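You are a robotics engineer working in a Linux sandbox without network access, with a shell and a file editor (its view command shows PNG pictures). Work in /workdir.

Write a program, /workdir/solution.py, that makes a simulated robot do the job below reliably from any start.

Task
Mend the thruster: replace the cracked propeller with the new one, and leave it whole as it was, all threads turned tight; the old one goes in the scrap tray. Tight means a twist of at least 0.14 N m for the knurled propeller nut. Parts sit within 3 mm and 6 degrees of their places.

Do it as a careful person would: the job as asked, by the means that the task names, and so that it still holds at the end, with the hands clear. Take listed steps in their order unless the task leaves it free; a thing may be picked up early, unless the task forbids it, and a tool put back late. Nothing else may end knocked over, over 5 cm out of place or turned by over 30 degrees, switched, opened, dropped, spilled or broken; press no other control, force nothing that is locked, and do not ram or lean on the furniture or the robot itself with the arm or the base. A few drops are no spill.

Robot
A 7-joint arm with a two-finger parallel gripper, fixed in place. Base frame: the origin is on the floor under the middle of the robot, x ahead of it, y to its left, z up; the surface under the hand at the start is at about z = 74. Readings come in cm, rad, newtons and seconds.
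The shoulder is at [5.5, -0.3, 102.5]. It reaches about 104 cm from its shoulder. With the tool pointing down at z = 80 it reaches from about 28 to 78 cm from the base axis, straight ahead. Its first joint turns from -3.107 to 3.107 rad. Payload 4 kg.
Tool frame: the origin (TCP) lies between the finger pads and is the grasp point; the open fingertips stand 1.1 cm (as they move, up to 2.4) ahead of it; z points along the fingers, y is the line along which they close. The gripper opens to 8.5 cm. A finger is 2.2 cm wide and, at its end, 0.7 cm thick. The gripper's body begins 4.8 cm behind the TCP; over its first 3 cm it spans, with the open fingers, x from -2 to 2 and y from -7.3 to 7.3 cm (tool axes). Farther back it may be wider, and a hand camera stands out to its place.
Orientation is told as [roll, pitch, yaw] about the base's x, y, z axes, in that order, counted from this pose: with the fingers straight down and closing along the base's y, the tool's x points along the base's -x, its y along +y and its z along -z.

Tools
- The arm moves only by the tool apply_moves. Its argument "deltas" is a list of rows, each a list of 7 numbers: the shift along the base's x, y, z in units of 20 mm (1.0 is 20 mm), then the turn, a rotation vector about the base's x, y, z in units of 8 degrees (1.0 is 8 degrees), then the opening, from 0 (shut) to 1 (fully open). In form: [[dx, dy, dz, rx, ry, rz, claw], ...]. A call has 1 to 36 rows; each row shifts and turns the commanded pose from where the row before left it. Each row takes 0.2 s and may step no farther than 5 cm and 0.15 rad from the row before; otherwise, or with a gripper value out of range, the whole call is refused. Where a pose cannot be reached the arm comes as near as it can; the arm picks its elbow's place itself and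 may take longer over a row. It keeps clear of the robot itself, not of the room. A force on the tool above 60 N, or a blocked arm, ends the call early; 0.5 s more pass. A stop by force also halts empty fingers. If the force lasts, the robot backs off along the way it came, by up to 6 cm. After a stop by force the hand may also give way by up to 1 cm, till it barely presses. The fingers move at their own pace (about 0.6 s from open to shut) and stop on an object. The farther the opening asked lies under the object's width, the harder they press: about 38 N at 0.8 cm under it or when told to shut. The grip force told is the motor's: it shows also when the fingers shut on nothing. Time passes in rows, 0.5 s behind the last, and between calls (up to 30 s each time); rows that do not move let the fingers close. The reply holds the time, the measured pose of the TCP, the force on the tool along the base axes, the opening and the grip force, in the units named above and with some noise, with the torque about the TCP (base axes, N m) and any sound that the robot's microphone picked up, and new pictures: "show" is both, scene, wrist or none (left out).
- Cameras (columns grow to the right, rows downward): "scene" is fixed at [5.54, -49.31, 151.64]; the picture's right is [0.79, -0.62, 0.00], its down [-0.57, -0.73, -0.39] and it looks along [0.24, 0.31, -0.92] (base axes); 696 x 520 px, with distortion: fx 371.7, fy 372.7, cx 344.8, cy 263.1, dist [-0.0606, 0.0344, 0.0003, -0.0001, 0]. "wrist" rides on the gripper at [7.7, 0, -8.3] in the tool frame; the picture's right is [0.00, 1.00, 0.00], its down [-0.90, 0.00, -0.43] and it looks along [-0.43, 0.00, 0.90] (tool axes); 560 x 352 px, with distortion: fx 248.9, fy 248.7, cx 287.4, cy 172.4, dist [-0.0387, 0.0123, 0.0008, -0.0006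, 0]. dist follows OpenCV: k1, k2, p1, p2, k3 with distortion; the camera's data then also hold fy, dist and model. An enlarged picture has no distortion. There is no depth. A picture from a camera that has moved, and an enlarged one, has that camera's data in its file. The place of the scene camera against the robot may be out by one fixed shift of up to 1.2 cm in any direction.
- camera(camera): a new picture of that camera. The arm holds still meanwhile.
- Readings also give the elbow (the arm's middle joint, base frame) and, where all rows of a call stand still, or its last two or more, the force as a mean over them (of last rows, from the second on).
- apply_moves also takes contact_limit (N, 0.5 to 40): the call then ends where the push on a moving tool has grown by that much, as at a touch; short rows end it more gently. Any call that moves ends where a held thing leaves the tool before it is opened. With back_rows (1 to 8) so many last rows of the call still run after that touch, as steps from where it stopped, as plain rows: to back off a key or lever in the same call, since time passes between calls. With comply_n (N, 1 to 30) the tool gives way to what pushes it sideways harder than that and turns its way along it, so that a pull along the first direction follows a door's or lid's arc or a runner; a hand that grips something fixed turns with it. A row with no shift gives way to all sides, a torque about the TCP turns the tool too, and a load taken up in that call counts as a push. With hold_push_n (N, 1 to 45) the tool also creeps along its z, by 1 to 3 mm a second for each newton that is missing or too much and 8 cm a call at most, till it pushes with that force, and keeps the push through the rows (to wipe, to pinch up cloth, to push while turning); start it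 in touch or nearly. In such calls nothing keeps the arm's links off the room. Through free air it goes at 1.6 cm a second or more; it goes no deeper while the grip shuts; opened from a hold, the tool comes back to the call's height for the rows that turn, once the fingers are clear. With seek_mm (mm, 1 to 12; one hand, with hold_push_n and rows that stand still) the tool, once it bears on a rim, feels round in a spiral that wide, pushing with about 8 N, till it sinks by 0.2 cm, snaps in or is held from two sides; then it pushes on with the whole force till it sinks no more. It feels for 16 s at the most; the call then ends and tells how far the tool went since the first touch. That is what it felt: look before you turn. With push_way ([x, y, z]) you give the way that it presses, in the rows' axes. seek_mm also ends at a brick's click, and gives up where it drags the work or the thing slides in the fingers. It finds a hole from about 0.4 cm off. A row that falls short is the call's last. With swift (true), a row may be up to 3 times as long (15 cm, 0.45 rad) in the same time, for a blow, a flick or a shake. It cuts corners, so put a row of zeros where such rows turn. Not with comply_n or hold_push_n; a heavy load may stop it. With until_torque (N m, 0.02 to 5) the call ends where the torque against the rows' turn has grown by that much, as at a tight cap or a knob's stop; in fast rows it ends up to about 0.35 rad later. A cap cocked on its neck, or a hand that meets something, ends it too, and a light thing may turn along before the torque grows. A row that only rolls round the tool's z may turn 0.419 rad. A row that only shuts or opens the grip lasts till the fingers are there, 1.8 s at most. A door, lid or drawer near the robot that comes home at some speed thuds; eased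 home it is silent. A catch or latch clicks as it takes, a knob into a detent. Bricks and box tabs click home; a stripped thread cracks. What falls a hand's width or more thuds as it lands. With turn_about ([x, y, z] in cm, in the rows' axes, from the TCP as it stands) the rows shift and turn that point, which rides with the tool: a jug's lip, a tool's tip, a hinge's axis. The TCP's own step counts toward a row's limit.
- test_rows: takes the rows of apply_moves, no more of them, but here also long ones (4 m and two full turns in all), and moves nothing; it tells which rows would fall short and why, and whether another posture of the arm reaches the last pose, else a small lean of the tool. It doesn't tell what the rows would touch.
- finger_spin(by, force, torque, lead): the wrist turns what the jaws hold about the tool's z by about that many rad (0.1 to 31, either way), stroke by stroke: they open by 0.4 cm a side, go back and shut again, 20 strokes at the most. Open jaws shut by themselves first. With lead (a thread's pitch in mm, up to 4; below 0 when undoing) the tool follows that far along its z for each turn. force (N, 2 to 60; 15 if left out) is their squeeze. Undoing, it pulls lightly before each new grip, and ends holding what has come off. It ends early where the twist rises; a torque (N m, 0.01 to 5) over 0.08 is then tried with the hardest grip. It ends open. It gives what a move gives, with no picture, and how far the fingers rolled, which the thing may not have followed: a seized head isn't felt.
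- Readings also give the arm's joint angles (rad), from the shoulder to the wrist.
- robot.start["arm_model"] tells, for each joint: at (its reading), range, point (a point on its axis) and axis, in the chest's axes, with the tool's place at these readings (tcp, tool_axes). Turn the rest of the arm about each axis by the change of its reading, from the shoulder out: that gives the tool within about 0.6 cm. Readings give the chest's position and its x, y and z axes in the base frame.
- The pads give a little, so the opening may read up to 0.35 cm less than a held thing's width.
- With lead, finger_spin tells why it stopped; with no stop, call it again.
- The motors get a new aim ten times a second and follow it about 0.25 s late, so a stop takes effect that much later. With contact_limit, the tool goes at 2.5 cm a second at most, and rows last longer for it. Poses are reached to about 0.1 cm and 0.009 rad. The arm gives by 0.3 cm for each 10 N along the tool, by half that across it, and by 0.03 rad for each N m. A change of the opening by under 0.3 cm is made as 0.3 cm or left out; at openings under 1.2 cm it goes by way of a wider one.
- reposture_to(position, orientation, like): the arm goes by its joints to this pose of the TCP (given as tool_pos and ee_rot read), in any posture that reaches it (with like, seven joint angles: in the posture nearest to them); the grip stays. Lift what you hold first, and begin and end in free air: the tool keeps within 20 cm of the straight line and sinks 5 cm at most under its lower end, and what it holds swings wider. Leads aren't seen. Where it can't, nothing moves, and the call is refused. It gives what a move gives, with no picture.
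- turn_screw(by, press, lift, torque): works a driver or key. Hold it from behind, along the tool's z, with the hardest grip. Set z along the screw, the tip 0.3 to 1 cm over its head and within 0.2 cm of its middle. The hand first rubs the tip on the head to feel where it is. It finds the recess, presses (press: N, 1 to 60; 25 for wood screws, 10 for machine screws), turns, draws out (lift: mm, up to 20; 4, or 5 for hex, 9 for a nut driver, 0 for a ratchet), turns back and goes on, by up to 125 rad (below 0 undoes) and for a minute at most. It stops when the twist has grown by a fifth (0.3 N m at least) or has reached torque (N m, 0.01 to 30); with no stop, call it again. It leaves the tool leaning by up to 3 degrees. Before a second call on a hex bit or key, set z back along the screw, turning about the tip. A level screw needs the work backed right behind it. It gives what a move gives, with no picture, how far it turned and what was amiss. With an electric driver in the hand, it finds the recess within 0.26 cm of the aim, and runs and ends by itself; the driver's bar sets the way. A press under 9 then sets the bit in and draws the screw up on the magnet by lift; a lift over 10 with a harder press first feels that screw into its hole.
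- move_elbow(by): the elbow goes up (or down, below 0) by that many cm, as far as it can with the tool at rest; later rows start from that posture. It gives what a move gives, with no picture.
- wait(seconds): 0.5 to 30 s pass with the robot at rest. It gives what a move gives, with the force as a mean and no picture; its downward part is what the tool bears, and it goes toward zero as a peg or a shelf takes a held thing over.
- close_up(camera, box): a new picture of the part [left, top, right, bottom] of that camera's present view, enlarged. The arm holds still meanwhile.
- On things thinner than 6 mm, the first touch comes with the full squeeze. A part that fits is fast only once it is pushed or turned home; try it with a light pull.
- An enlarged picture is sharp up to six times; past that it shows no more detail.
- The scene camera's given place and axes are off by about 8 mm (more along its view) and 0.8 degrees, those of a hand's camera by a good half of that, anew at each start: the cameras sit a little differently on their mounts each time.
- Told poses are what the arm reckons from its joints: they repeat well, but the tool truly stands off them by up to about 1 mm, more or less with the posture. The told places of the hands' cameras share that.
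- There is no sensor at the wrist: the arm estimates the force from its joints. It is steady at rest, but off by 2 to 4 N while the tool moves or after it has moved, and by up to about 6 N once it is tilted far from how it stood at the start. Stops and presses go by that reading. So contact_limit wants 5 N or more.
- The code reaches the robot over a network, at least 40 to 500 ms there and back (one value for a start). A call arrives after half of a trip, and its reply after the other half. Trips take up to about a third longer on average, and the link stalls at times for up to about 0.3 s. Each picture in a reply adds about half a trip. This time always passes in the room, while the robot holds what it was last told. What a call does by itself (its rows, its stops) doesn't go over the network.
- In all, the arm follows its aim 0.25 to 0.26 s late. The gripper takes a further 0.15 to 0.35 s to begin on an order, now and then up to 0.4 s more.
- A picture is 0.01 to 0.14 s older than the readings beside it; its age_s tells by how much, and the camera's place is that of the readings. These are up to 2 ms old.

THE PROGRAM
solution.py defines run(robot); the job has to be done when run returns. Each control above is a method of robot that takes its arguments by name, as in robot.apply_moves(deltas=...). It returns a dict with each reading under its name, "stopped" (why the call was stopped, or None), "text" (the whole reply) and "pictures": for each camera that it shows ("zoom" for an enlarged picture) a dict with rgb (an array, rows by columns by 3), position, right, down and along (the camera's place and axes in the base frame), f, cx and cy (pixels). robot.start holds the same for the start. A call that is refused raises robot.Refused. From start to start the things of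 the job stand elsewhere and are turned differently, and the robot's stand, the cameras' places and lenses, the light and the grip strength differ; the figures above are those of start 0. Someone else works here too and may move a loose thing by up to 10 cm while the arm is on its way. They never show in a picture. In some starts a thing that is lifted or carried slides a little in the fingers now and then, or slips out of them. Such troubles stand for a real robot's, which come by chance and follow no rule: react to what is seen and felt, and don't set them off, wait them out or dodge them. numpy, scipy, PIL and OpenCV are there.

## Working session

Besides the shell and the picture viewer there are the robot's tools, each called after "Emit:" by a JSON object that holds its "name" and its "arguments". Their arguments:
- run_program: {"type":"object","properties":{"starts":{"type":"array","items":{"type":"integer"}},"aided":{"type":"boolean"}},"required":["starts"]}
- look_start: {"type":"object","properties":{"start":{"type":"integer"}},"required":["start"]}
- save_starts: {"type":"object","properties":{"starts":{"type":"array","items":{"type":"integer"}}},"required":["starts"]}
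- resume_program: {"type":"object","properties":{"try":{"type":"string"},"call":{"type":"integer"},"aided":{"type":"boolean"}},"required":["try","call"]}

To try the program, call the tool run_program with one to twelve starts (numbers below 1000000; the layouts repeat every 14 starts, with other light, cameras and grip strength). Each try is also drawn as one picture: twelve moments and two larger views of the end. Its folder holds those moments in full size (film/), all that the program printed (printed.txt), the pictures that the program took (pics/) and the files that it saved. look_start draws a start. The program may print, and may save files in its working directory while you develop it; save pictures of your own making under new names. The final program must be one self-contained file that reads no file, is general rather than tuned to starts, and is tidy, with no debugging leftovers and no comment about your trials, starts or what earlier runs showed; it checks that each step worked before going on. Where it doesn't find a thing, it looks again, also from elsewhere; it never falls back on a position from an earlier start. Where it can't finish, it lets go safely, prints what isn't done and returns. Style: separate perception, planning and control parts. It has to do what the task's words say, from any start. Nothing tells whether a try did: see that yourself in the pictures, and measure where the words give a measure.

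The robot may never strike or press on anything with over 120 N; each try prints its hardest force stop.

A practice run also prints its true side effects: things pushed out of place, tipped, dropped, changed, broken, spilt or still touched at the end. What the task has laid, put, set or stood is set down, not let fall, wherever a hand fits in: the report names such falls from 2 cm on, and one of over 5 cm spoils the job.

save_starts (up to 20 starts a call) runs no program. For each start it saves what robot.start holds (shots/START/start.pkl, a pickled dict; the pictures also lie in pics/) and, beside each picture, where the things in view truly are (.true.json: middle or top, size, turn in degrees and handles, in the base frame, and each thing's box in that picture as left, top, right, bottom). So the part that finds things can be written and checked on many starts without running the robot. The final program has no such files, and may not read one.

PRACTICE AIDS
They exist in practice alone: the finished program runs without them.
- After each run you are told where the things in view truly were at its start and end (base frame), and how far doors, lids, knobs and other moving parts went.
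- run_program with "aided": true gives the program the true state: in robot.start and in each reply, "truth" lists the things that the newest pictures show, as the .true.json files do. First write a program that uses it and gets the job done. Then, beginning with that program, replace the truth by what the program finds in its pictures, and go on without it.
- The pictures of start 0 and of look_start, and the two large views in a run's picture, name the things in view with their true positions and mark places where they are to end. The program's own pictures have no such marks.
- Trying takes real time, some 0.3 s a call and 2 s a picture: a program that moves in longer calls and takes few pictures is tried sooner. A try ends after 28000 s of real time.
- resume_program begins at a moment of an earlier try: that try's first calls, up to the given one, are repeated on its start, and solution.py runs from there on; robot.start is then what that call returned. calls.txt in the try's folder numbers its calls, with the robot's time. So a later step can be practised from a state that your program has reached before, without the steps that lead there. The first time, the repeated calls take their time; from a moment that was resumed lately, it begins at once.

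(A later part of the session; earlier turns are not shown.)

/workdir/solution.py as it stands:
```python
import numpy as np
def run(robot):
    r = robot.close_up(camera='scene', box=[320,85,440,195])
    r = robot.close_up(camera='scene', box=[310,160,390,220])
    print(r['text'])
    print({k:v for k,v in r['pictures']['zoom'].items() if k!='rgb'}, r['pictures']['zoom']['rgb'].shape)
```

View /workdir/runs/003_start2/pics/001_zoom.png

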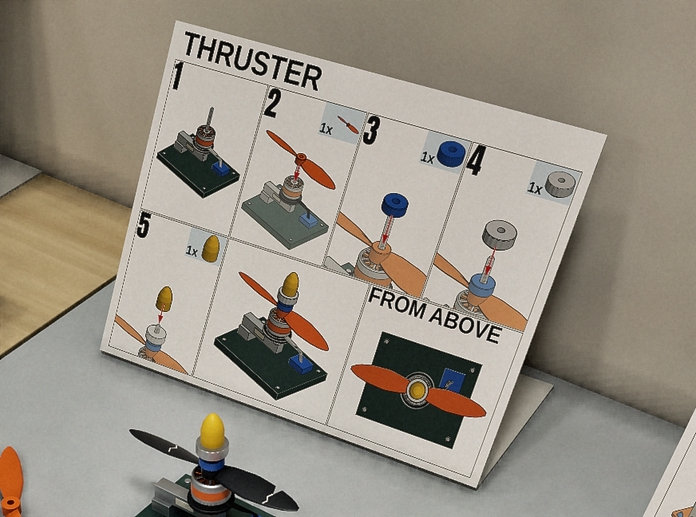

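View /workdir/runs/003_start2/pics/002_zoom.png

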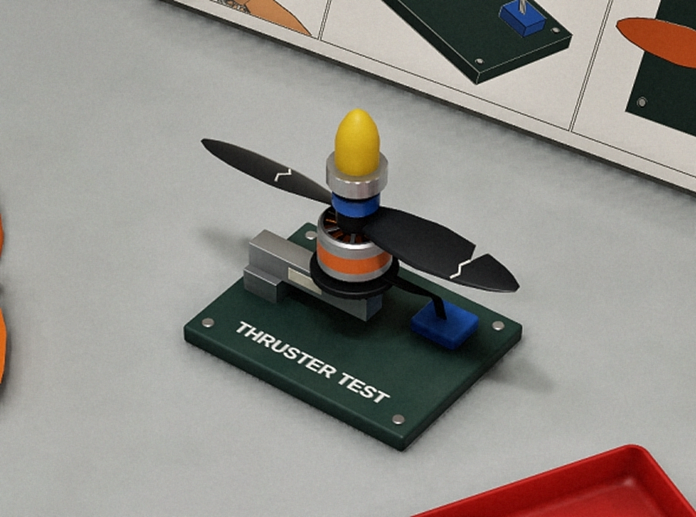

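View /workdir/runs/003_start2/film.png

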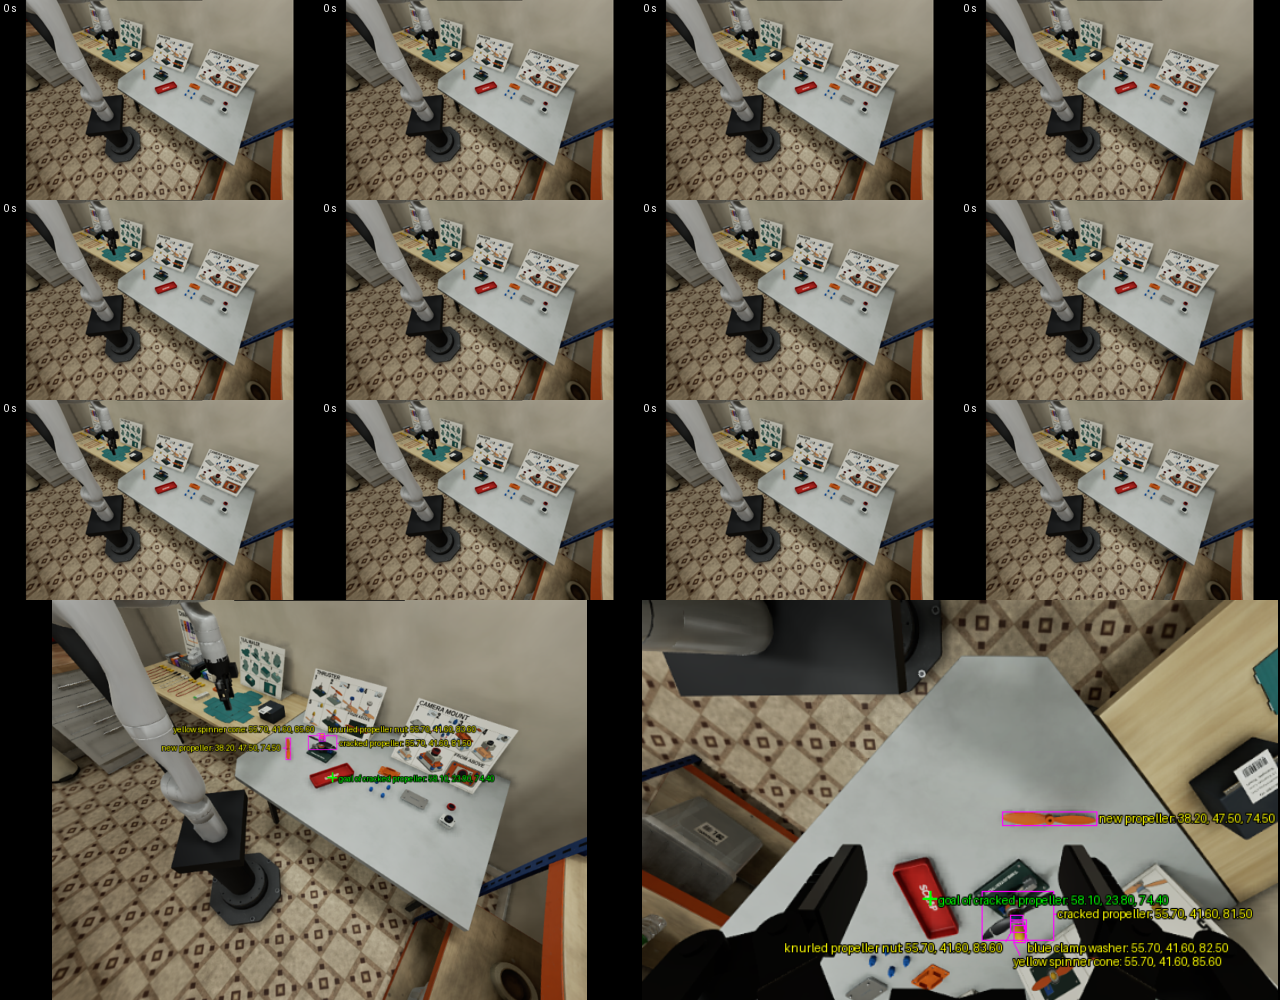

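```bash
cd /workdir; cat > dev/lib.py <<'EOF'
import numpy as np, pickle
from scipy.spatial.transform import Rotation as Rot
R0=np.diag([-1.,1,-1])
def Rof(rpy): return Rot.from_euler('xyz',rpy).as_matrix()@R0
def Ryaw(y): return Rof([0,0,y])
LOG=[]
class Arm:
    def __init__(s,robot):
        s.r=robot; s.last=robot.start; s.claw=min(1,s.last['width']/8.5)
    @property
    def p(s): return np.array(s.last['tool_pos'],float)
    @property
    def R(s): return Rof(s.last['ee_rot'])
    def note(s,tag,r):
        if 'tool_pos' in r: s.last=r
        t=r['text'].split('\n')
        extra=[l for l in t if not l.startswith(('t:','tool_pos','ee_rot','ft_force','wrist_torque','width','grip_force','joint angles','elbow','chest'))]
        print(tag,'t',r.get('t'),'p',r.get('tool_pos'),'rot',r.get('ee_rot'),'F',r.get('ft_force'),'T',r.get('wrist_torque'),'w',r.get('width'),'g',r.get('grip_force'),'j7',r.get('joint angles',[0])[-1],'stop',r.get('stopped'),'|',' '.join(extra))
        return r
    def call(s,name,**k): return s.note(name+str({a:b for a,b in k.items() if a!='deltas'}),getattr(s.r,name)(**k))
    def go(s,p=None,R=None,claw=None,step=3.0,hold=0,**k):
        p=s.p if p is None else np.array(p,float); R=s.R if R is None else R
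        if claw is not None: s.claw=claw
        d=p-s.p; w=Rot.from_matrix(R@s.R.T).as_rotvec()
        n=max(1,int(np.ceil(max(np.linalg.norm(d)/step,np.linalg.norm(w)/0.14))))
        rows=[[*(d/n/2),*(np.degrees(w)/n/8),s.claw]]*n+[[0]*6+[s.claw]]*hold
        rows=[[float(x) for x in r] for r in rows]
        while rows:
            r=s.call('apply_moves',deltas=rows[:36],**k); rows=rows[36:]
            if r['stopped']: break
        return r
    def rel(s,d,n=1,rz=0,claw=None,hold=0,**k):
        if claw is not None: s.claw=claw
        rows=[[d[0]/n/2,d[1]/n/2,d[2]/n/2,0,0,np.degrees(rz)/8/n,s.claw]]*n+[[0]*6+[s.claw]]*hold
        return s.call('apply_moves',deltas=[[float(x) for x in r] for r in rows],**k)
    def grip(s,claw,**k): return s.rel([0,0,0],claw=claw,**k)
    def zoom(s,P,half,cam='wrist'):
        st=s.r.start['pictures'].get(cam) if cam=='scene' else None
        if cam=='wrist':
            R=s.R; C=s.p+R@np.array([7.7,0,-8.3]); A=np.array([[0,1,0],[-.902,0,-.431],[-.431,0,.902]])@R.T
            f,cx,cy,W,H=248.9,287.4,172.4,560,352
        else:
            C=st['position'];A=np.array([st['right'],st['down'],st['along']]);f,cx,cy=st['f'],st['cx'],st['cy'];W,H=696,520
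        q=A@(np.array(P)-C); u=cx+f*q[0]/q[2]; v=cy+f*q[1]/q[2]
        hh=max(f*half/q[2],H/12); hw=hh*W/H
        u=np.clip(u,hw,W-hw); v=np.clip(v,hh,H-hh)
        r=s.r.close_up(camera=cam,box=[int(u-hw),int(v-hh),int(u+hw),int(v+hh)])
        LOG.append((dict(s.last,pictures=None),r))
        return r
def truth(r,name):
    for t in r['truth']:
        if t['name']==name: return t
def show(r,*names):
    for t in r.get('truth',[]):
        if not names or any(n in t['name'] for n in names): print('   TRUE',t['name'],t.get('centre',t.get('top')),t.get('yaw'),t.get('tilt'),t.get('foot_top_z'))
EOF
cat > dev/e1.py <<'EOF'
def run(robot):
    a=Arm(robot)
    print(robot.start.keys()); print(robot.start['truth'])
    S=np.array([45.1,-52.2,0]); yaw=np.radians(45)
    a.go(S+[0,0,108],Ryaw(yaw),show='both')
    r=a.go(S+[0,0,96],Ryaw(yaw),show='both'); show(r)
    r=a.zoom(S+[0,0,83],6); print(r['text'], r.keys())
    a.go(S+[0,0,91],Ryaw(yaw),show='wrist')
    a.zoom(S+[0,0,84],3.5)
    a.go(S+[0,0,92],Ryaw(yaw+np.pi/2),show='wrist')
    a.zoom(S+[0,0,84],3.5)
    a.go(S+[0,0,92],Ryaw(yaw))
    r=a.rel([0.05,0,0]);r=a.rel([0.05,0,0]);r=a.rel([0,0,0]);r=a.rel([0,0,0])
    print(r['text'])
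    for c in (0.5,0.35,0.25,0.15,0): a.grip(c,show='wrist')
    pickle.dump(LOG,open('log.pkl','wb'))
EOF
cat dev/lib.py dev/e1.py > solution.py
```

```text
(no output)
```

Emit:
{"name": "run_program", "arguments": {"starts": [0], "aided": true}}

```text
start 0: the program ran to its end; ended at 27 s after 17 calls; force stops 0; side effects: none; picture: runs/004_start0/film.png
truly, at the start (base frame, cm): new propeller middle [58.3, -38.7, 74.5], turned -173.0 degrees; knurled propeller nut middle [45.1, -52.2, 83.6], turned -135.0 degrees; yellow spinner cone middle [45.1, -52.2, 85.6], turned -135.0 degrees; cracked propeller middle [45.1, -52.2, 81.5], turned -135.0 degrees; scrap tray top [32.5, -67.6, 74.4], turned -42.0 degrees
truly, at the end (base frame, cm): new propeller middle [58.3, -38.7, 74.5], turned -173.0 degrees; blue clamp washer middle [45.1, -52.2, 82.5], turned -135.0 degrees; knurled propeller nut middle [45.1, -52.2, 83.6], turned -135.0 degrees; yellow spinner cone middle [45.1, -52.2, 85.6], turned -135.0 degrees; cracked propeller middle [45.1, -52.2, 81.5], turned -135.0 degrees; scrap tray top [32.5, -67.6, 74.4], turned -42.0 degrees; scrap tray middle [32.5, -67.6, 75.2], turned -42.0 degrees; thruster leaflet middle [63.1, -71.9, 87.3], turned -135.0 degrees; blue rubber damper middle [20.7, -75.2, 75.3], turned -135.0 degrees; blue rubber damper middle [16.5, -70.9, 75.3], turned -135.0 degrees; orange camera cradle middle [26.0, -83.3, 74.7], turned -129.0 degrees; blue rubber damper middle [16.5, -79.4, 75.3], turned -135.0 degrees; blue rubber damper middle [12.2, -75.2, 75.3], turned -135.0 degrees
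8, -0.5, 0.2] T [-0.04, 0.21, 0.16] w 8.52 g 0.1 j7 -1.566 stop None | joints allow a turn about the tool's z of: [1.571, -4.887]
apply_moves{} t 17.5 p [45.17, -52.31, 92.04] rot [0.0, 0.001, 0.784] F [1.0, -0.7, 0.4] T [-0.01, 0.24, 0.16] w 8.52 g 0.1 j7 -1.566 stop None | joints allow a turn about the tool's z of: [1.571, -4.887]
apply_moves{} t 18.4 p [45.17, -52.31, 92.04] rot [0.0, 0.001, 0.784] F [0.9, -0.7, 0.2] T [0.0, 0.23, 0.15] w 8.52 g 0.1 j7 -1.566 stop None | mean force: [0.9, -0.59, 0.27] joints allow a turn about the tool's z of: [1.571, -4.887]
apply_moves{} t 19.4 p [45.17, -52.31, 92.04] rot [0.0, 0.001, 0.784] F [0.8, -0.6, 0.2] T [-0.01, 0.21, 0.15] w 8.52 g 0.1 j7 -1.566 stop None | mean force: [0.88, -0.59, 0.29] joints allow a turn about the tool's z of: [1.571, -4.887]
t: 19.4
tool_pos: [45.17, -52.31, 92.04]
ee_rot: [0.0, 0.001, 0.784]
ft_force: [0.8, -0.6, 0.2]
mean force: [0.88, -0.59, 0.29]
wrist_torque: [-0.01, 0.21, 0.15]
width: 8.52
grip_force: 0.1
joint angles: [-1.051, 0.979, -0.386, 0.74, 0.319, 1.464, -1.566]
elbow: [22.8, -30.48, 126.18]
joints allow a turn about the tool's z of: [1.571, -4.887]
chest position: [-0.0, 0.0, 102.49]
chest axes: [[1.0, 0.0, 0.0], [0.0, 1.0, 0.0], [0.0, 0.0, 1.0]]
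apply_moves{'show': 'wrist'} t 21.4 p [45.2, -52.27, 92.04] rot [0.0, 0.001, 0.784] F [0.6, -0.8, 0.2] T [0.01, 0.25, 0.13] w 4.23 g 0.1 j7 -1.566 stop None | mean force: [0.7, -0.65, 0.37] joints allow a turn about the tool's z of: [1.571, -4.887]
apply_moves{'show': 'wrist'} t 22.8 p [45.2, -52.27, 92.04] rot [0.0, 0.001, 0.784] F [0.6, -0.7, 0.3] T [0.0, 0.26, 0.13] w 2.92 g 0.0 j7 -1.566 stop None | mean force: [0.68, -0.64, 0.36] joints allow a turn about the tool's z of: [1.571, -4.887]
apply_moves{'show': 'wrist'} t 24.4 p [45.2, -52.27, 92.04] rot [0.0, 0.001, 0.784] F [0.8, -0.7, 0.4] T [-0.01, 0.29, 0.13] w 2.12 g 0.1 j7 -1.566 stop None | mean force: [0.69, -0.66, 0.34] joints allow a turn about the tool's z of: [1.571, -4.887]
apply_moves{'show': 'wrist'} t 25.8 p [45.19, -52.27, 92.04] rot [0.0, 0.001, 0.784] F [0.7, -0.7, 0.4] T [-0.01, 0.28, 0.13] w 1.24 g 0.0 j7 -1.566 stop None | mean force: [0.7, -0.63, 0.35] joints allow a turn about the tool's z of: [1.571, -4.887]
apply_moves{'show': 'wrist'} t 27.2 p [45.19, -52.27, 92.04] rot [0.0, 0.001, 0.784] F [0.7, -0.7, 0.4] T [0.0, 0.27, 0.14] w 0.0 g 27.4 j7 -1.566 stop None | mean force: [0.7, -0.62, 0.38] joints allow a turn about the tool's z of: [1.571, -4.887]
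```

```bash
cd /workdir; cat runs/004_start0/printed.txt | cut -c1-900 | head -40; ls runs/004_start0 runs/004_start0/pics
cat > dev/mont.py <<'EOF'
import sys
from PIL import Image, ImageDraw
out=sys.argv[1]; cols=int(sys.argv[2]); fs=sys.argv[3:]
ims=[Image.open(f).convert('RGB') for f in fs]
w=max(i.width for i in ims);h=max(i.height for i in ims)
rows=(len(ims)+cols-1)//cols
W=Image.new('RGB',(w*cols,h*rows))
for k,(i,f) in enumerate(zip(ims,fs)):
    ImageDraw.Draw(i).text((3,3),f[-34:],fill=(255,0,255))
    W.paste(i,(w*(k%cols),h*(k//cols)))
W.save(out)
EOF
python3 dev/mont.py dev/m.png 3 runs/004_start0/pics/0{01,02,03,04,05,06,07,08,09,1?}_{wrist,zoom}.png 2>&1 | tail -1;  python3 dev/mont.py dev/m.png 3 $(ls runs/004_start0/pics/*.png | grep -v scene)
```

```text
dict_keys(['stopped', 'text', 't', 'tool_pos', 'ee_rot', 'ft_force', 'wrist_torque', 'width', 'grip_force', 'joint angles', 'elbow', 'chest position', 'chest axes', 'truth', 'pictures', 'arm_model'])
[{'name': 'new propeller', 'centre': [58.3, -38.7, 74.5], 'size': [17.8, 2.4, 1.1], 'yaw': -173.0, 'tilt': 0, 'foot_top_z': [74.0, 75.1]}, {'name': 'knurled propeller nut', 'centre': [45.1, -52.2, 83.6], 'size': [2.8, 2.8, 1.3], 'yaw': -135.0, 'tilt': 0, 'foot_top_z': [82.9, 84.2]}, {'name': 'yellow spinner cone', 'centre': [45.1, -52.2, 85.6], 'size': [2.0, 2.0, 2.6], 'yaw': -135.0, 'tilt': 0, 'foot_top_z': [84.3, 87.0]}, {'name': 'cracked propeller', 'centre': [45.1, -52.2, 81.5], 'size': [17.8, 2.4, 1.1], 'yaw': -135.0, 'tilt': 0, 'foot_top_z': [81.0, 82.1]}, {'name': 'scrap tray', 'top': [32.5, -67.6, 74.4], 'size': [20.4, 6.9], 'yaw': -42.0}]
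apply_moves{'show': 'both'} t 4.5 p [44.33, -51.47, 108.04] rot [-0.012, -0.002, 0.766] F [0.8, -0.3, 0.3] T [-0.03, 0.18, 0.14] w 8.52 g 0.0 j7 -1.454 stop None | out of reach, approached as far as the arm can: row 11 (row 11: joint 4, 6 at its end (1 is at the shoulder); short by 1.1 cm and 0.035 rad) joints allow a turn about the tool's z of: [1.571, -4.538]
apply_moves{'show': 'both'} t 6.7 p [45.04, -52.25, 96.02] rot [0.002, 0.002, 0.782] F [0.5, -0.1, 0.8] T [-0.06, 0.1, 0.18] w 8.52 g 0.0 j7 -1.541 stop None | joints allow a turn about the tool's z of: [1.571, -4.712]
   TRUE new propeller [58.3, -38.7, 74.5] -173.0 0 [74.0, 75.1]
   TRUE knurled propeller nut [45.1, -52.2, 83.6] -135.0 0 [82.9, 84.2]
   TRUE yellow spinner cone [45.1, -52.2, 85.6] -135.0 0 [84.3, 87.0]
   TRUE cracked propeller [45.1, -52.2, 81.5] -135.0 0 [81.0, 82.1]
   TRUE scrap tray [32.5, -67.6, 74.4] -42.0 None None
   TRUE scrap tray [32.5, -67.6, 75.2] -42.0 0 [74.0, 76.4]
   TRUE thruster leaflet [63.1, -71.9, 87.3] -135.0 0 [74.0, 100.5]
   TRUE blue rubber damper [20.7, -75.2, 75.3] -135.0 0 [74.0, 76.6]
   TRUE blue rubber damper [16.5, -70.9, 75.3] -135.0 0 [74.0, 76.6]
   TRUE orange camera cradle [26.0, -83.3, 74.7] -129.0 0 [74.0, 75.4]
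   TRUE blue rubber damper [16.5, -79.4, 75.3] -135.0 0 [74.0, 76.6]
2.62 times; it has an f, cx and cy of its own dict_keys(['stopped', 'text', '2.62 times; it has an f, cx and cy of its own', 'truth', 'pictures'])
apply_moves{'show': 'wrist'} t 8.4 p [45.12, -52.15, 90.91] rot [0.002, 0.002, 0.782] F [-0.4, -0.7, 0.8] T [0.19, -0.11, 0.31] w 8.52 g 0.3 j7 -1.574 stop None | joints allow a turn about the tool's z of: [1.745, -4.887]
apply_moves{'show': 'wrist'} t 11.9 p [45.15, -52.14, 91.99] rot [-0.002, -0.002, 2.363] F [0.5, 0.4, 0.3] T [-0.03, 0.1, 0.04] w 8.52 g 0.0 j7 -0.077 stop None | joints allow a turn about the tool's z of: [3.316, -3.316]
apply_moves{} t 15.6 p [45.13, -52.23, 92.0] rot [0.002, 0.001, 0.784] F [1.0, -0.5, -0.2] T [0.05, 0.07, 0.05] w 8.52 g 0.0 j7 -1.566 stop None | joints allow a turn about the tool's z of: [1.571, -4.887]
apply_moves{} t 16.6 p [45.18, -52.31, 92.04] rot [0.0, 0.001, 0.784] F [0.8, -0.5, 0.2] T [-0.04, 0.21, 0.16] w 8.52 g 0.1 j7 -1.566 stop None | joints allow a turn about the tool's z of: [1.571, -4.887]
apply_moves{} t 17.5 p [45.17, -52.31, 92.04] rot [0.0, 0.001, 0.784] F [1.0, -0.7, 0.4] T [-0.01, 0.24, 0.16] w 8.52 g 0.1 j7 -1.566 stop None | joints allow a turn about the tool's z of: [1.571, -4.887]
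apply_moves{} t 18.4 p [45.17, -52.31, 92.04] rot [0.0, 0.001, 0.784] F [0.9, -0.7, 0.2] T [0.0, 0.23, 0.15] w 8.52 g 0.1 j7 -1.566 stop None | mean force: [0.9, -0.59, 0.27] joints allow a turn about the tool's z of: [1.571, -4.887]
apply_moves{} t 19.4 p [45.17, -52.31, 92.04] rot [0.0, 0.001, 0.784] F [0.8, -0.6, 0.2] T [-0.01, 0.21, 0.15] w 8.52 g 0.1 j7 -1.566 stop None | mean force: [0.88, -0.59, 0.29] joints allow a turn about the tool's z of: [1.571, -4.887]
t: 19.4
tool_pos: [45.17, -52.31, 92.04]
ee_rot: [0.0, 0.001, 0.784]
ft_force: [0.8, -0.6, 0.2]
mean force: [0.88, -0.59, 0.29]
wrist_torque: [-0.01, 0.21, 0.15]
width: 8.52
grip_force: 0.1
joint angles: [-1.051, 0.979, -0.386, 0.74, 0.319, 1.464, -1.566]
elbow: [22.8, -30.48, 126.18]
joints allow a turn about the tool's z of: [1.571, -4.887]
chest position: [-0.0, 0.0, 102.49]
chest axes: [[1.0, 0.0, 0.0], [0.0, 1.0, 0.0], [0.0, 0.0, 1.0]]
apply_moves{'show': 'wrist'} t 21.4 p [45.2, -52.27, 92.04] rot [0.0, 0.001, 0.784] F [0.6, -0.8, 0.2] T [0.01, 0.25, 0.13] w 4.23 g 0.1 j7 -1.566 stop None | mean force: [0.7, -0.65, 0.37] joints allow a turn about the tool's z of: [1.571, -4.887]
apply_moves{'show': 'wrist'} t 22.8 p [45.2, -52.27, 92.04] rot [0.0, 0.001, 0.784] F [0.6, -0.7, 0.3] T [0.0, 0.26, 0.13] w 2.92 g 0.0 j7 -1.566 stop None | mean force: [0.68, -0.64, 0.36] joints allow a turn about the tool's z of: [1.571, -4.887]
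apply_moves{'show': 'wrist'} t 24.4 p [45.2, -52.27, 92.04] rot [0.0, 0.001, 0.784] F [0.8, -0.7, 0.4] T [-0.01, 0.29, 0.13] w 2.12 g 0.1 j7 -1.566 stop None | mean force: [0.69, -0.66, 0.34] joints allow a turn about the tool's z of: [1.571, -4.887]
apply_moves{'show': 'wrist'} t 25.8 p [45.19, -52.27, 92.04] rot [0.0, 0.001, 0.784] F [0.7, -0.7, 0.4] T [-0.01, 0.28, 0.13] w 1.24 g 0.0 j7 -1.566 stop None | mean force: [0.7, -0.63, 0.35] joints allow a turn about the tool's z of: [1.571, -4.887]
runs/004_start0:
calls.txt
film
film.png
log.pkl
pics
printed.txt
solution.py

runs/004_start0/pics:
000_scene.json
000_scene.png
000_wrist.json
000_wrist.png
001_scene.json
001_scene.png
001_wrist.json
001_wrist.png
002_scene.json
002_scene.png
002_wrist.json
002_wrist.png
003_zoom.json
003_zoom.png
004_wrist.json
004_wrist.png
005_zoom.json
005_zoom.png
006_wrist.json
006_wrist.png
008_zoom.json
008_zoom.png
015_wrist.json
015_wrist.png
016_wrist.json
016_wrist.png
018_wrist.json
018_wrist.png
019_wrist.json
019_wrist.png
020_wrist.json
020_wrist.png
FileNotFoundError: [Errno 2] No such file or directory: 'runs/004_start0/pics/001_zoom.png'
```

View /workdir/dev/m.png

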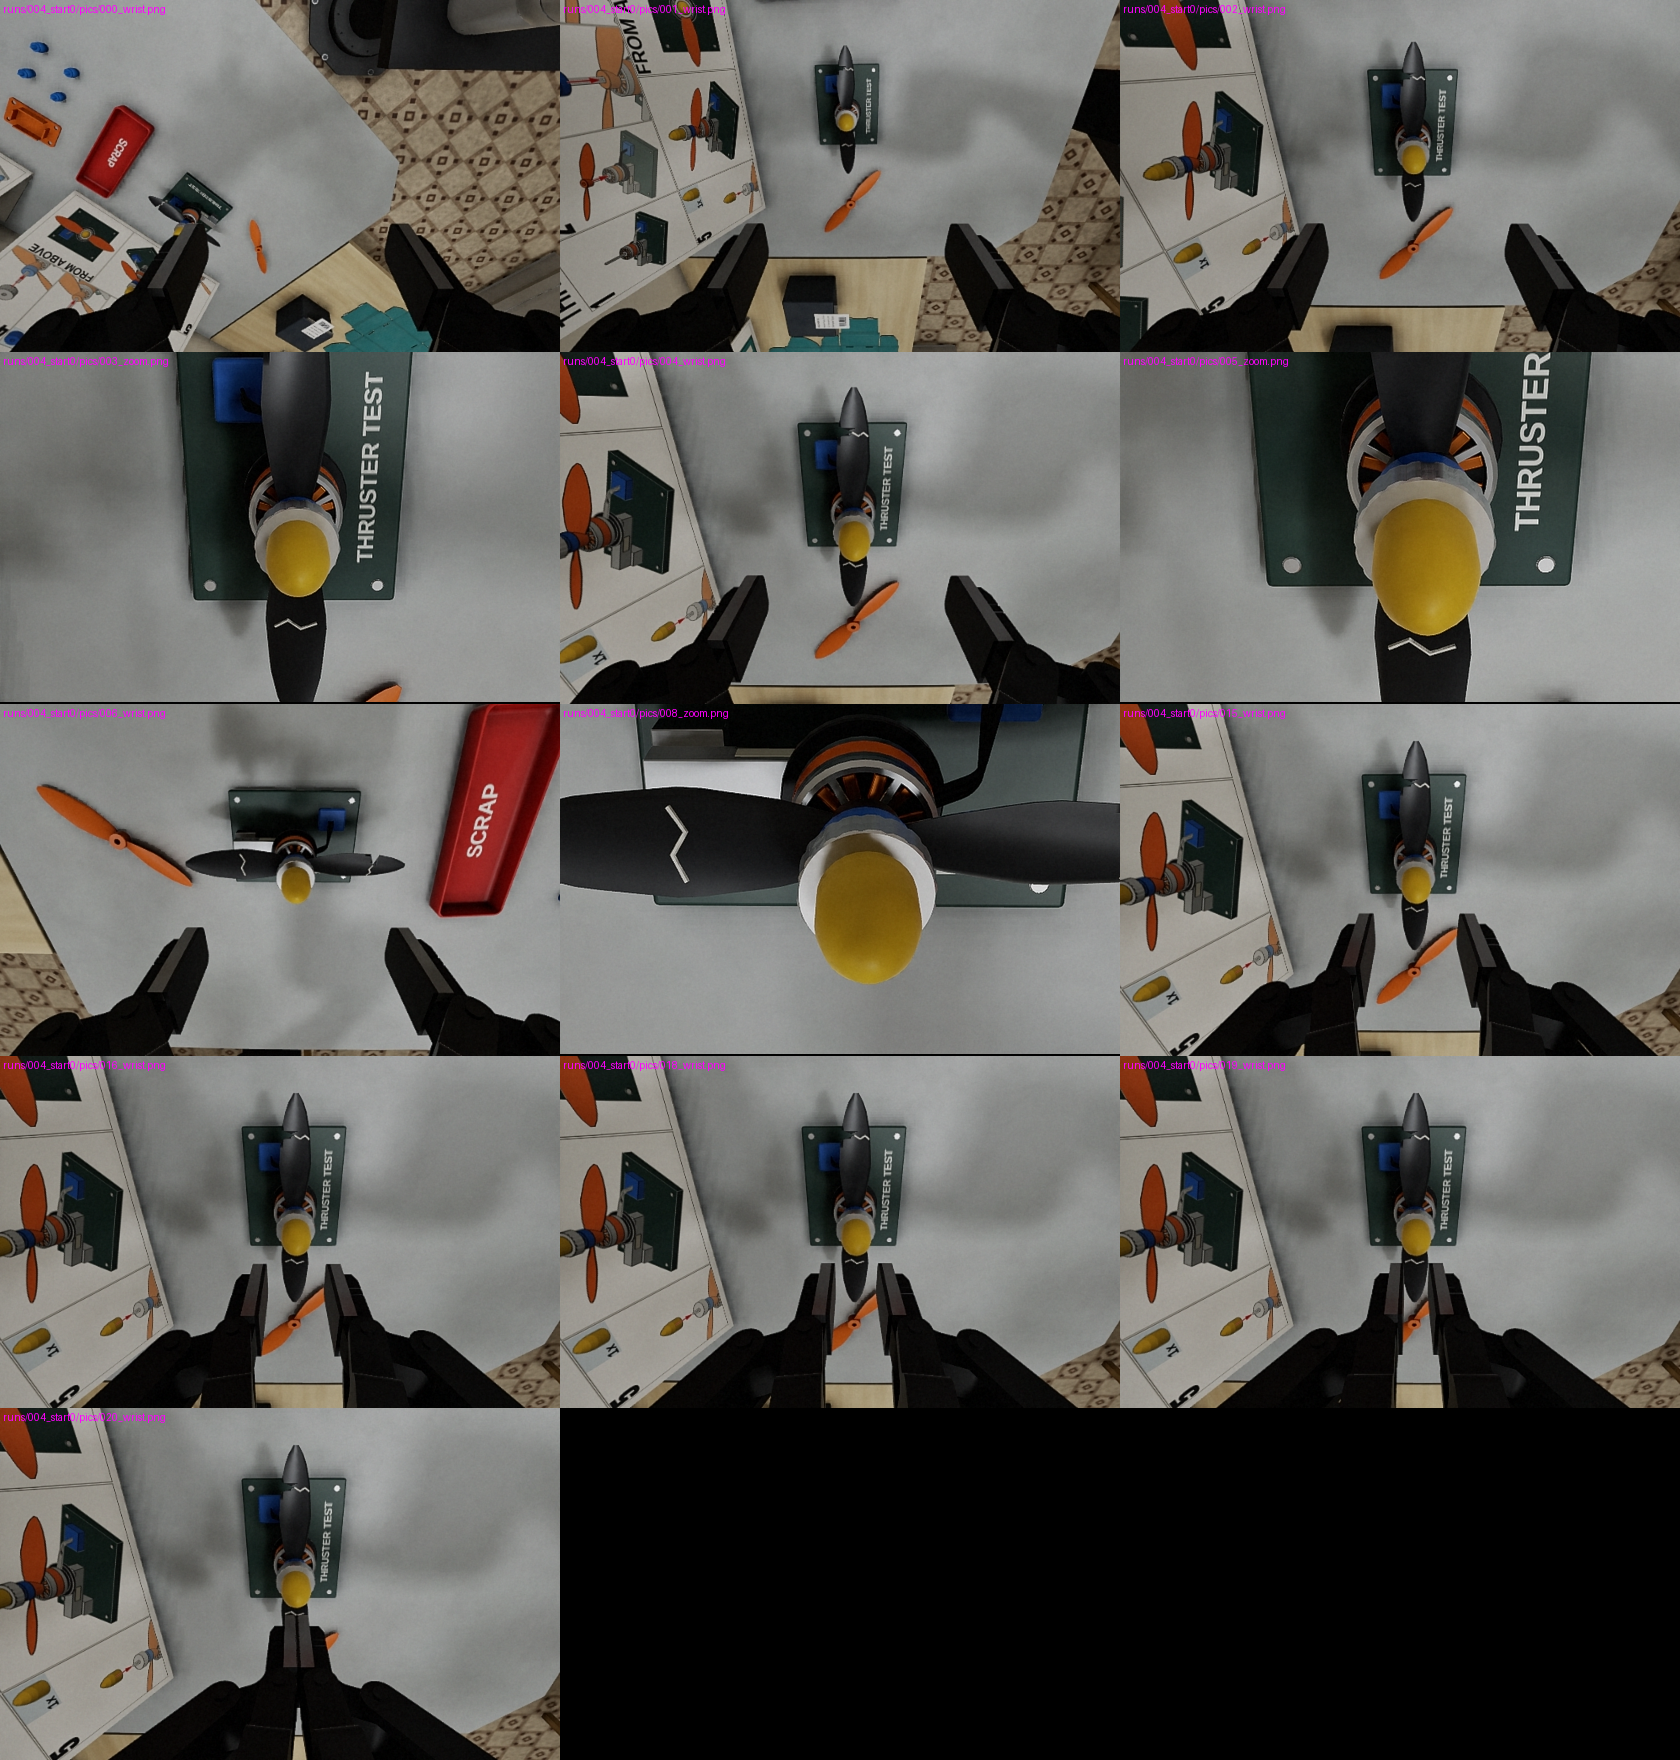

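```bash
cd /workdir; cat > dev/e2.py <<'EOF'
def run(robot):
    a=Arm(robot)
    S=np.array([45.1,-52.2,0]); yaw=np.radians(45); R=Ryaw(yaw)
    a.go(S+[0,0,100],R)
    a.go(S+[0,0,91],R,claw=0.45)
    a.go(S+[0,0,86.9],R,step=1.0,hold=2)
    a.go(S+[0,0,86.9],R,step=1.0,hold=2)
    a.zoom(S+[0,0,84.5],3)
    a.grip(0.0)
    r=a.zoom(S+[0,0,84.5],3); show(r,'cone','nut')
    for i in range(6):
        r=a.rel([0,0,0.15],hold=3)
        if r['ft_force'][2]<-20: break
    r=a.zoom(S+[0,0,84.5],3); show(r,'cone','nut')
    a.zoom(S+[0,0,84.5],5,'scene')
EOF
cat dev/lib.py dev/e2.py > solution.py
```

```text
(no output)
```

Emit:
{"name": "run_program", "arguments": {"starts": [0], "aided": true}}

```text
start 0: the program ran to its end; ended at 21 s after 15 calls; force stops 0; side effects: thrust cone is still touched; picture: runs/005_start0/film.png
truly, at the start (base frame, cm): new propeller middle [58.3, -38.7, 74.5], turned -173.0 degrees; knurled propeller nut middle [45.1, -52.2, 83.6], turned -135.0 degrees; yellow spinner cone middle [45.1, -52.2, 85.6], turned -135.0 degrees; cracked propeller middle [45.1, -52.2, 81.5], turned -135.0 degrees; scrap tray top [32.5, -67.6, 74.4], turned -42.0 degrees
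truly, at the end (base frame, cm): new propeller middle [58.3, -38.7, 74.5], turned -173.0 degrees; blue clamp washer middle [45.1, -52.2, 82.5], turned -135.0 degrees; knurled propeller nut middle [45.1, -52.2, 83.6], turned -135.0 degrees; yellow spinner cone middle [45.1, -52.2, 86.5], turned -135.0 degrees; cracked propeller middle [45.1, -52.2, 81.5], turned -135.0 degrees; scrap tray top [32.5, -67.6, 74.4], turned -42.0 degrees; scrap tray middle [32.5, -67.6, 75.2], turned -42.0 degrees; thruster leaflet middle [63.1, -71.9, 87.3], turned -135.0 degrees; blue rubber damper middle [20.7, -75.2, 75.3], turned -135.0 degrees; blue rubber damper middle [16.5, -70.9, 75.3], turned -135.0 degrees; orange camera cradle middle [26.0, -83.3, 74.7], turned -129.0 degrees; blue rubber damper middle [16.5, -79.4, 75.3], turned -135.0 degrees; blue rubber damper middle [12.2, -75.2, 75.3], turned -135.0 degrees
allow a turn about the tool's z of: [1.745, -4.887]
apply_moves{} t 7.1 p [45.07, -52.17, 86.86] rot [0.004, -0.002, 0.789] F [0.5, -0.1, 1.0] T [0.15, 0.16, 0.37] w 3.84 g 0.1 j7 -1.466 stop None | mean force: [0.53, -0.16, 0.86] joints allow a turn about the tool's z of: [1.745, -4.887]
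apply_moves{} t 8.5 p [45.08, -52.23, 86.91] rot [0.002, 0.007, 0.789] F [0.0, 0.1, 0.5] T [0.07, -0.04, 0.2] w 3.84 g 0.0 j7 -1.47 stop None | mean force: [0.25, -0.05, 0.46] joints allow a turn about the tool's z of: [1.745, -4.887]
apply_moves{} t 10.3 p [45.08, -52.21, 86.91] rot [0.003, 0.007, 0.789] F [-0.6, 0.3, 0.7] T [0.16, -0.05, 0.17] w 2.01 g 37.2 j7 -1.47 stop None | mean force: [-0.13, 0.16, 0.48] joints allow a turn about the tool's z of: [1.745, -4.887]
   TRUE knurled propeller nut [45.1, -52.2, 83.6] -135.0 0 [82.9, 84.2]
   TRUE yellow spinner cone [45.1, -52.2, 85.6] -135.0 0 [84.3, 87.0]
apply_moves{} t 12.2 p [45.08, -52.21, 86.91] rot [0.003, 0.007, 0.789] F [0.2, -0.4, -2.0] T [0.14, -0.04, 0.17] w 2.01 g 38.8 j7 -1.47 stop None | mean force: [0.2, -0.36, -1.65] joints allow a turn about the tool's z of: [1.745, -4.887]
apply_moves{} t 13.9 p [45.13, -52.26, 87.3] rot [0.002, 0.007, 0.789] F [-0.5, 0.3, 0.7] T [-0.02, -0.04, 0.25] w 2.01 g 37.9 j7 -1.47 stop None | mean force: [0.19, -0.4, -3.01] joints allow a turn about the tool's z of: [1.745, -4.887] heard: pop
apply_moves{} t 15.5 p [45.11, -52.24, 87.35] rot [0.002, 0.007, 0.789] F [0.0, -0.6, 0.2] T [0.1, 0.07, 0.25] w 2.01 g 37.7 j7 -1.47 stop None | mean force: [0.09, -0.47, 0.12] joints allow a turn about the tool's z of: [1.745, -4.887]
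apply_moves{} t 17.0 p [45.11, -52.25, 87.53] rot [0.002, 0.007, 0.789] F [-0.1, -0.2, -0.1] T [0.04, 0.1, 0.2] w 2.01 g 38.1 j7 -1.47 stop None | mean force: [-0.19, -0.2, -0.07] joints allow a turn about the tool's z of: [1.745, -4.887]
apply_moves{} t 18.5 p [45.1, -52.22, 87.64] rot [0.002, 0.007, 0.789] F [0.0, -0.2, -0.5] T [0.02, 0.05, 0.09] w 2.01 g 38.3 j7 -1.468 stop None | mean force: [-0.24, -0.22, -0.38] joints allow a turn about the tool's z of: [1.745, -4.887]
apply_moves{} t 20.1 p [45.11, -52.23, 87.82] rot [0.002, 0.007, 0.789] F [-0.9, -0.3, -0.4] T [0.12, -0.12, -0.04] w 2.01 g 37.7 j7 -1.468 stop None | mean force: [-0.78, -0.31, -0.41] joints allow a turn about the tool's z of: [1.745, -4.887]
   TRUE knurled propeller nut [45.1, -52.2, 83.6] -135.0 0 [82.9, 84.2]
   TRUE yellow spinner cone [45.1, -52.2, 86.5] -135.0 0 [85.2, 87.8]
```

```bash
cd /workdir; cat > dev/last.sh <<'EOF'
#!/bin/bash
# print + montage of the last run
d=${1:-$(ls -d /workdir/runs/* | tail -1)}
echo $d; sed 's/joints allow a turn.*//' $d/printed.txt | cut -c1-600
python3 /workdir/dev/mont.py /workdir/dev/m.png 3 $(ls $d/pics/*.png | grep -v 000_)
EOF
chmod +x dev/last.sh; dev/last.sh
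```

```text
/workdir/runs/005_start0
apply_moves{} t 3.1 p [45.04, -52.27, 99.87] rot [0.002, 0.0, 0.789] F [0.6, -0.6, -0.6] T [0.0, 0.1, 0.06] w 8.52 g 0.0 j7 -1.445 stop None | 
apply_moves{} t 5.0 p [45.13, -52.18, 91.08] rot [-0.005, -0.002, 0.78] F [-0.4, -0.5, -0.5] T [0.09, -0.15, 0.14] w 3.84 g 0.1 j7 -1.461 stop None | 
apply_moves{} t 7.1 p [45.07, -52.17, 86.86] rot [0.004, -0.002, 0.789] F [0.5, -0.1, 1.0] T [0.15, 0.16, 0.37] w 3.84 g 0.1 j7 -1.466 stop None | mean force: [0.53, -0.16, 0.86] 
apply_moves{} t 8.5 p [45.08, -52.23, 86.91] rot [0.002, 0.007, 0.789] F [0.0, 0.1, 0.5] T [0.07, -0.04, 0.2] w 3.84 g 0.0 j7 -1.47 stop None | mean force: [0.25, -0.05, 0.46] 
apply_moves{} t 10.3 p [45.08, -52.21, 86.91] rot [0.003, 0.007, 0.789] F [-0.6, 0.3, 0.7] T [0.16, -0.05, 0.17] w 2.01 g 37.2 j7 -1.47 stop None | mean force: [-0.13, 0.16, 0.48] 
   TRUE knurled propeller nut [45.1, -52.2, 83.6] -135.0 0 [82.9, 84.2]
   TRUE yellow spinner cone [45.1, -52.2, 85.6] -135.0 0 [84.3, 87.0]
apply_moves{} t 12.2 p [45.08, -52.21, 86.91] rot [0.003, 0.007, 0.789] F [0.2, -0.4, -2.0] T [0.14, -0.04, 0.17] w 2.01 g 38.8 j7 -1.47 stop None | mean force: [0.2, -0.36, -1.65] 
apply_moves{} t 13.9 p [45.13, -52.26, 87.3] rot [0.002, 0.007, 0.789] F [-0.5, 0.3, 0.7] T [-0.02, -0.04, 0.25] w 2.01 g 37.9 j7 -1.47 stop None | mean force: [0.19, -0.4, -3.01] 
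apply_moves{} t 15.5 p [45.11, -52.24, 87.35] rot [0.002, 0.007, 0.789] F [0.0, -0.6, 0.2] T [0.1, 0.07, 0.25] w 2.01 g 37.7 j7 -1.47 stop None | mean force: [0.09, -0.47, 0.12] 
apply_moves{} t 17.0 p [45.11, -52.25, 87.53] rot [0.002, 0.007, 0.789] F [-0.1, -0.2, -0.1] T [0.04, 0.1, 0.2] w 2.01 g 38.1 j7 -1.47 stop None | mean force: [-0.19, -0.2, -0.07] 
apply_moves{} t 18.5 p [45.1, -52.22, 87.64] rot [0.002, 0.007, 0.789] F [0.0, -0.2, -0.5] T [0.02, 0.05, 0.09] w 2.01 g 38.3 j7 -1.468 stop None | mean force: [-0.24, -0.22, -0.38] 
apply_moves{} t 20.1 p [45.11, -52.23, 87.82] rot [0.002, 0.007, 0.789] F [-0.9, -0.3, -0.4] T [0.12, -0.12, -0.04] w 2.01 g 37.7 j7 -1.468 stop None | mean force: [-0.78, -0.31, -0.41] 
   TRUE knurled propeller nut [45.1, -52.2, 83.6] -135.0 0 [82.9, 84.2]
   TRUE yellow spinner cone [45.1, -52.2, 86.5] -135.0 0 [85.2, 87.8]
```

View /workdir/dev/m.png

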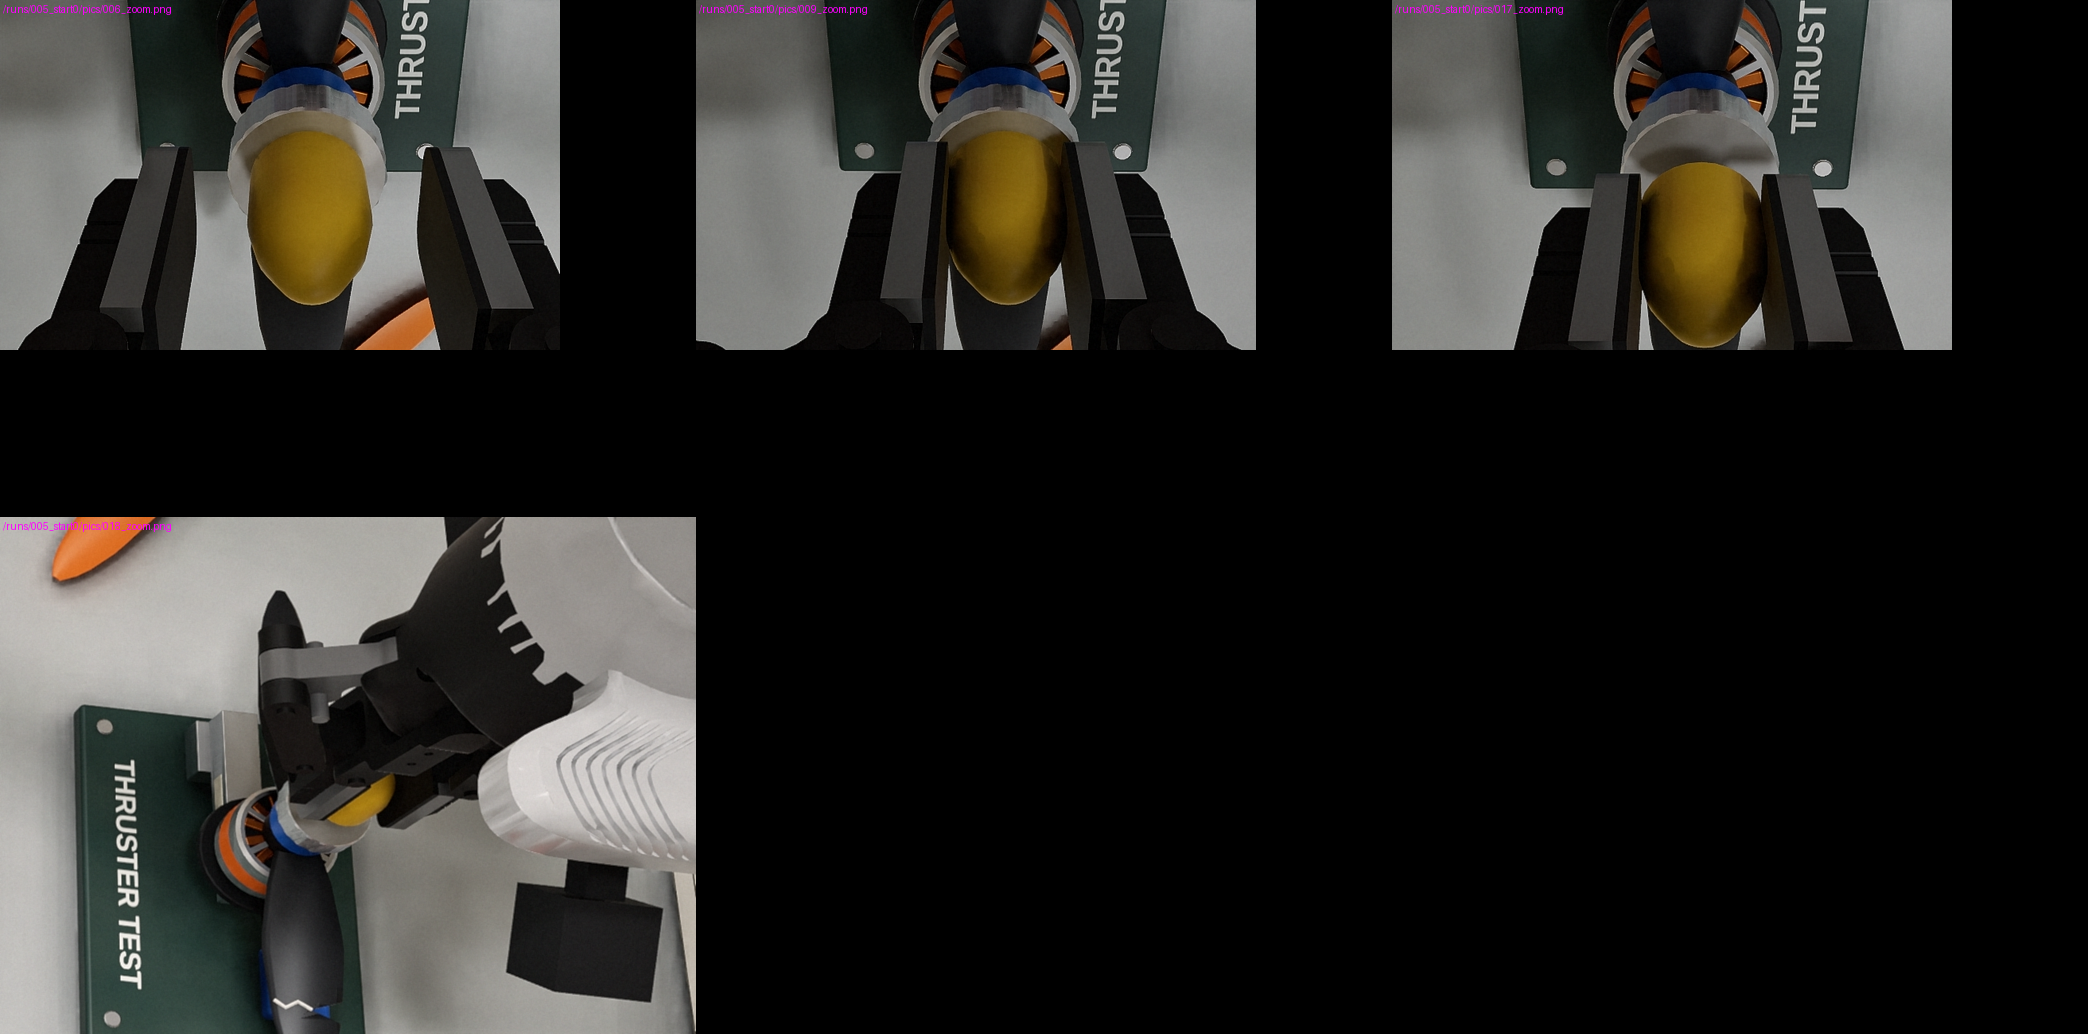

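```bash
cd /workdir; cat > dev/e3.py <<'EOF'
def run(robot):
    a=Arm(robot); a.claw=0
    S=np.array([45.1,-52.2,0]); yaw=np.radians(45); R=Ryaw(yaw)
    n=np.array([-.7071,.7071,0]); t=np.array([.7071,.7071,0])
    a.go(S+[0,0,91],R,step=1)
    a.zoom(S+[0,0,86],3)
    P=S+14*n-5*t
    a.go(P+[0,0,91],R)
    a.go(P+[0,0,77.5],R)
    a.go(P+[0,0,76.0],R,step=0.1,contact_limit=5)
    a.rel([0,0,0],hold=2)
    r=a.zoom(P+[0,0,75],3); show(r,'cone')
    a.grip(0.45)
    a.go(P+[0,0,92],R)
    a.go(S+[0,0,92],R,claw=0.5)
    r=a.zoom(S+[0,0,84.5],3); show(r,'cone','nut')
    a.go(S+[0,0,85.45],R,step=1.5,hold=1)
    a.go(S+[0,0,85.45],R,step=1.5,hold=1)
    r=a.zoom(S+[0,0,84],3); show(r,'cone','nut')
    r=a.call('finger_spin',by=-3.0,force=30,lead=-1.0)
    r=a.zoom(S+[0,0,84],3); show(r,'prop','nut','wash')
EOF
cat dev/lib.py dev/e3.py > solution.py
```

```text
(no output)
```

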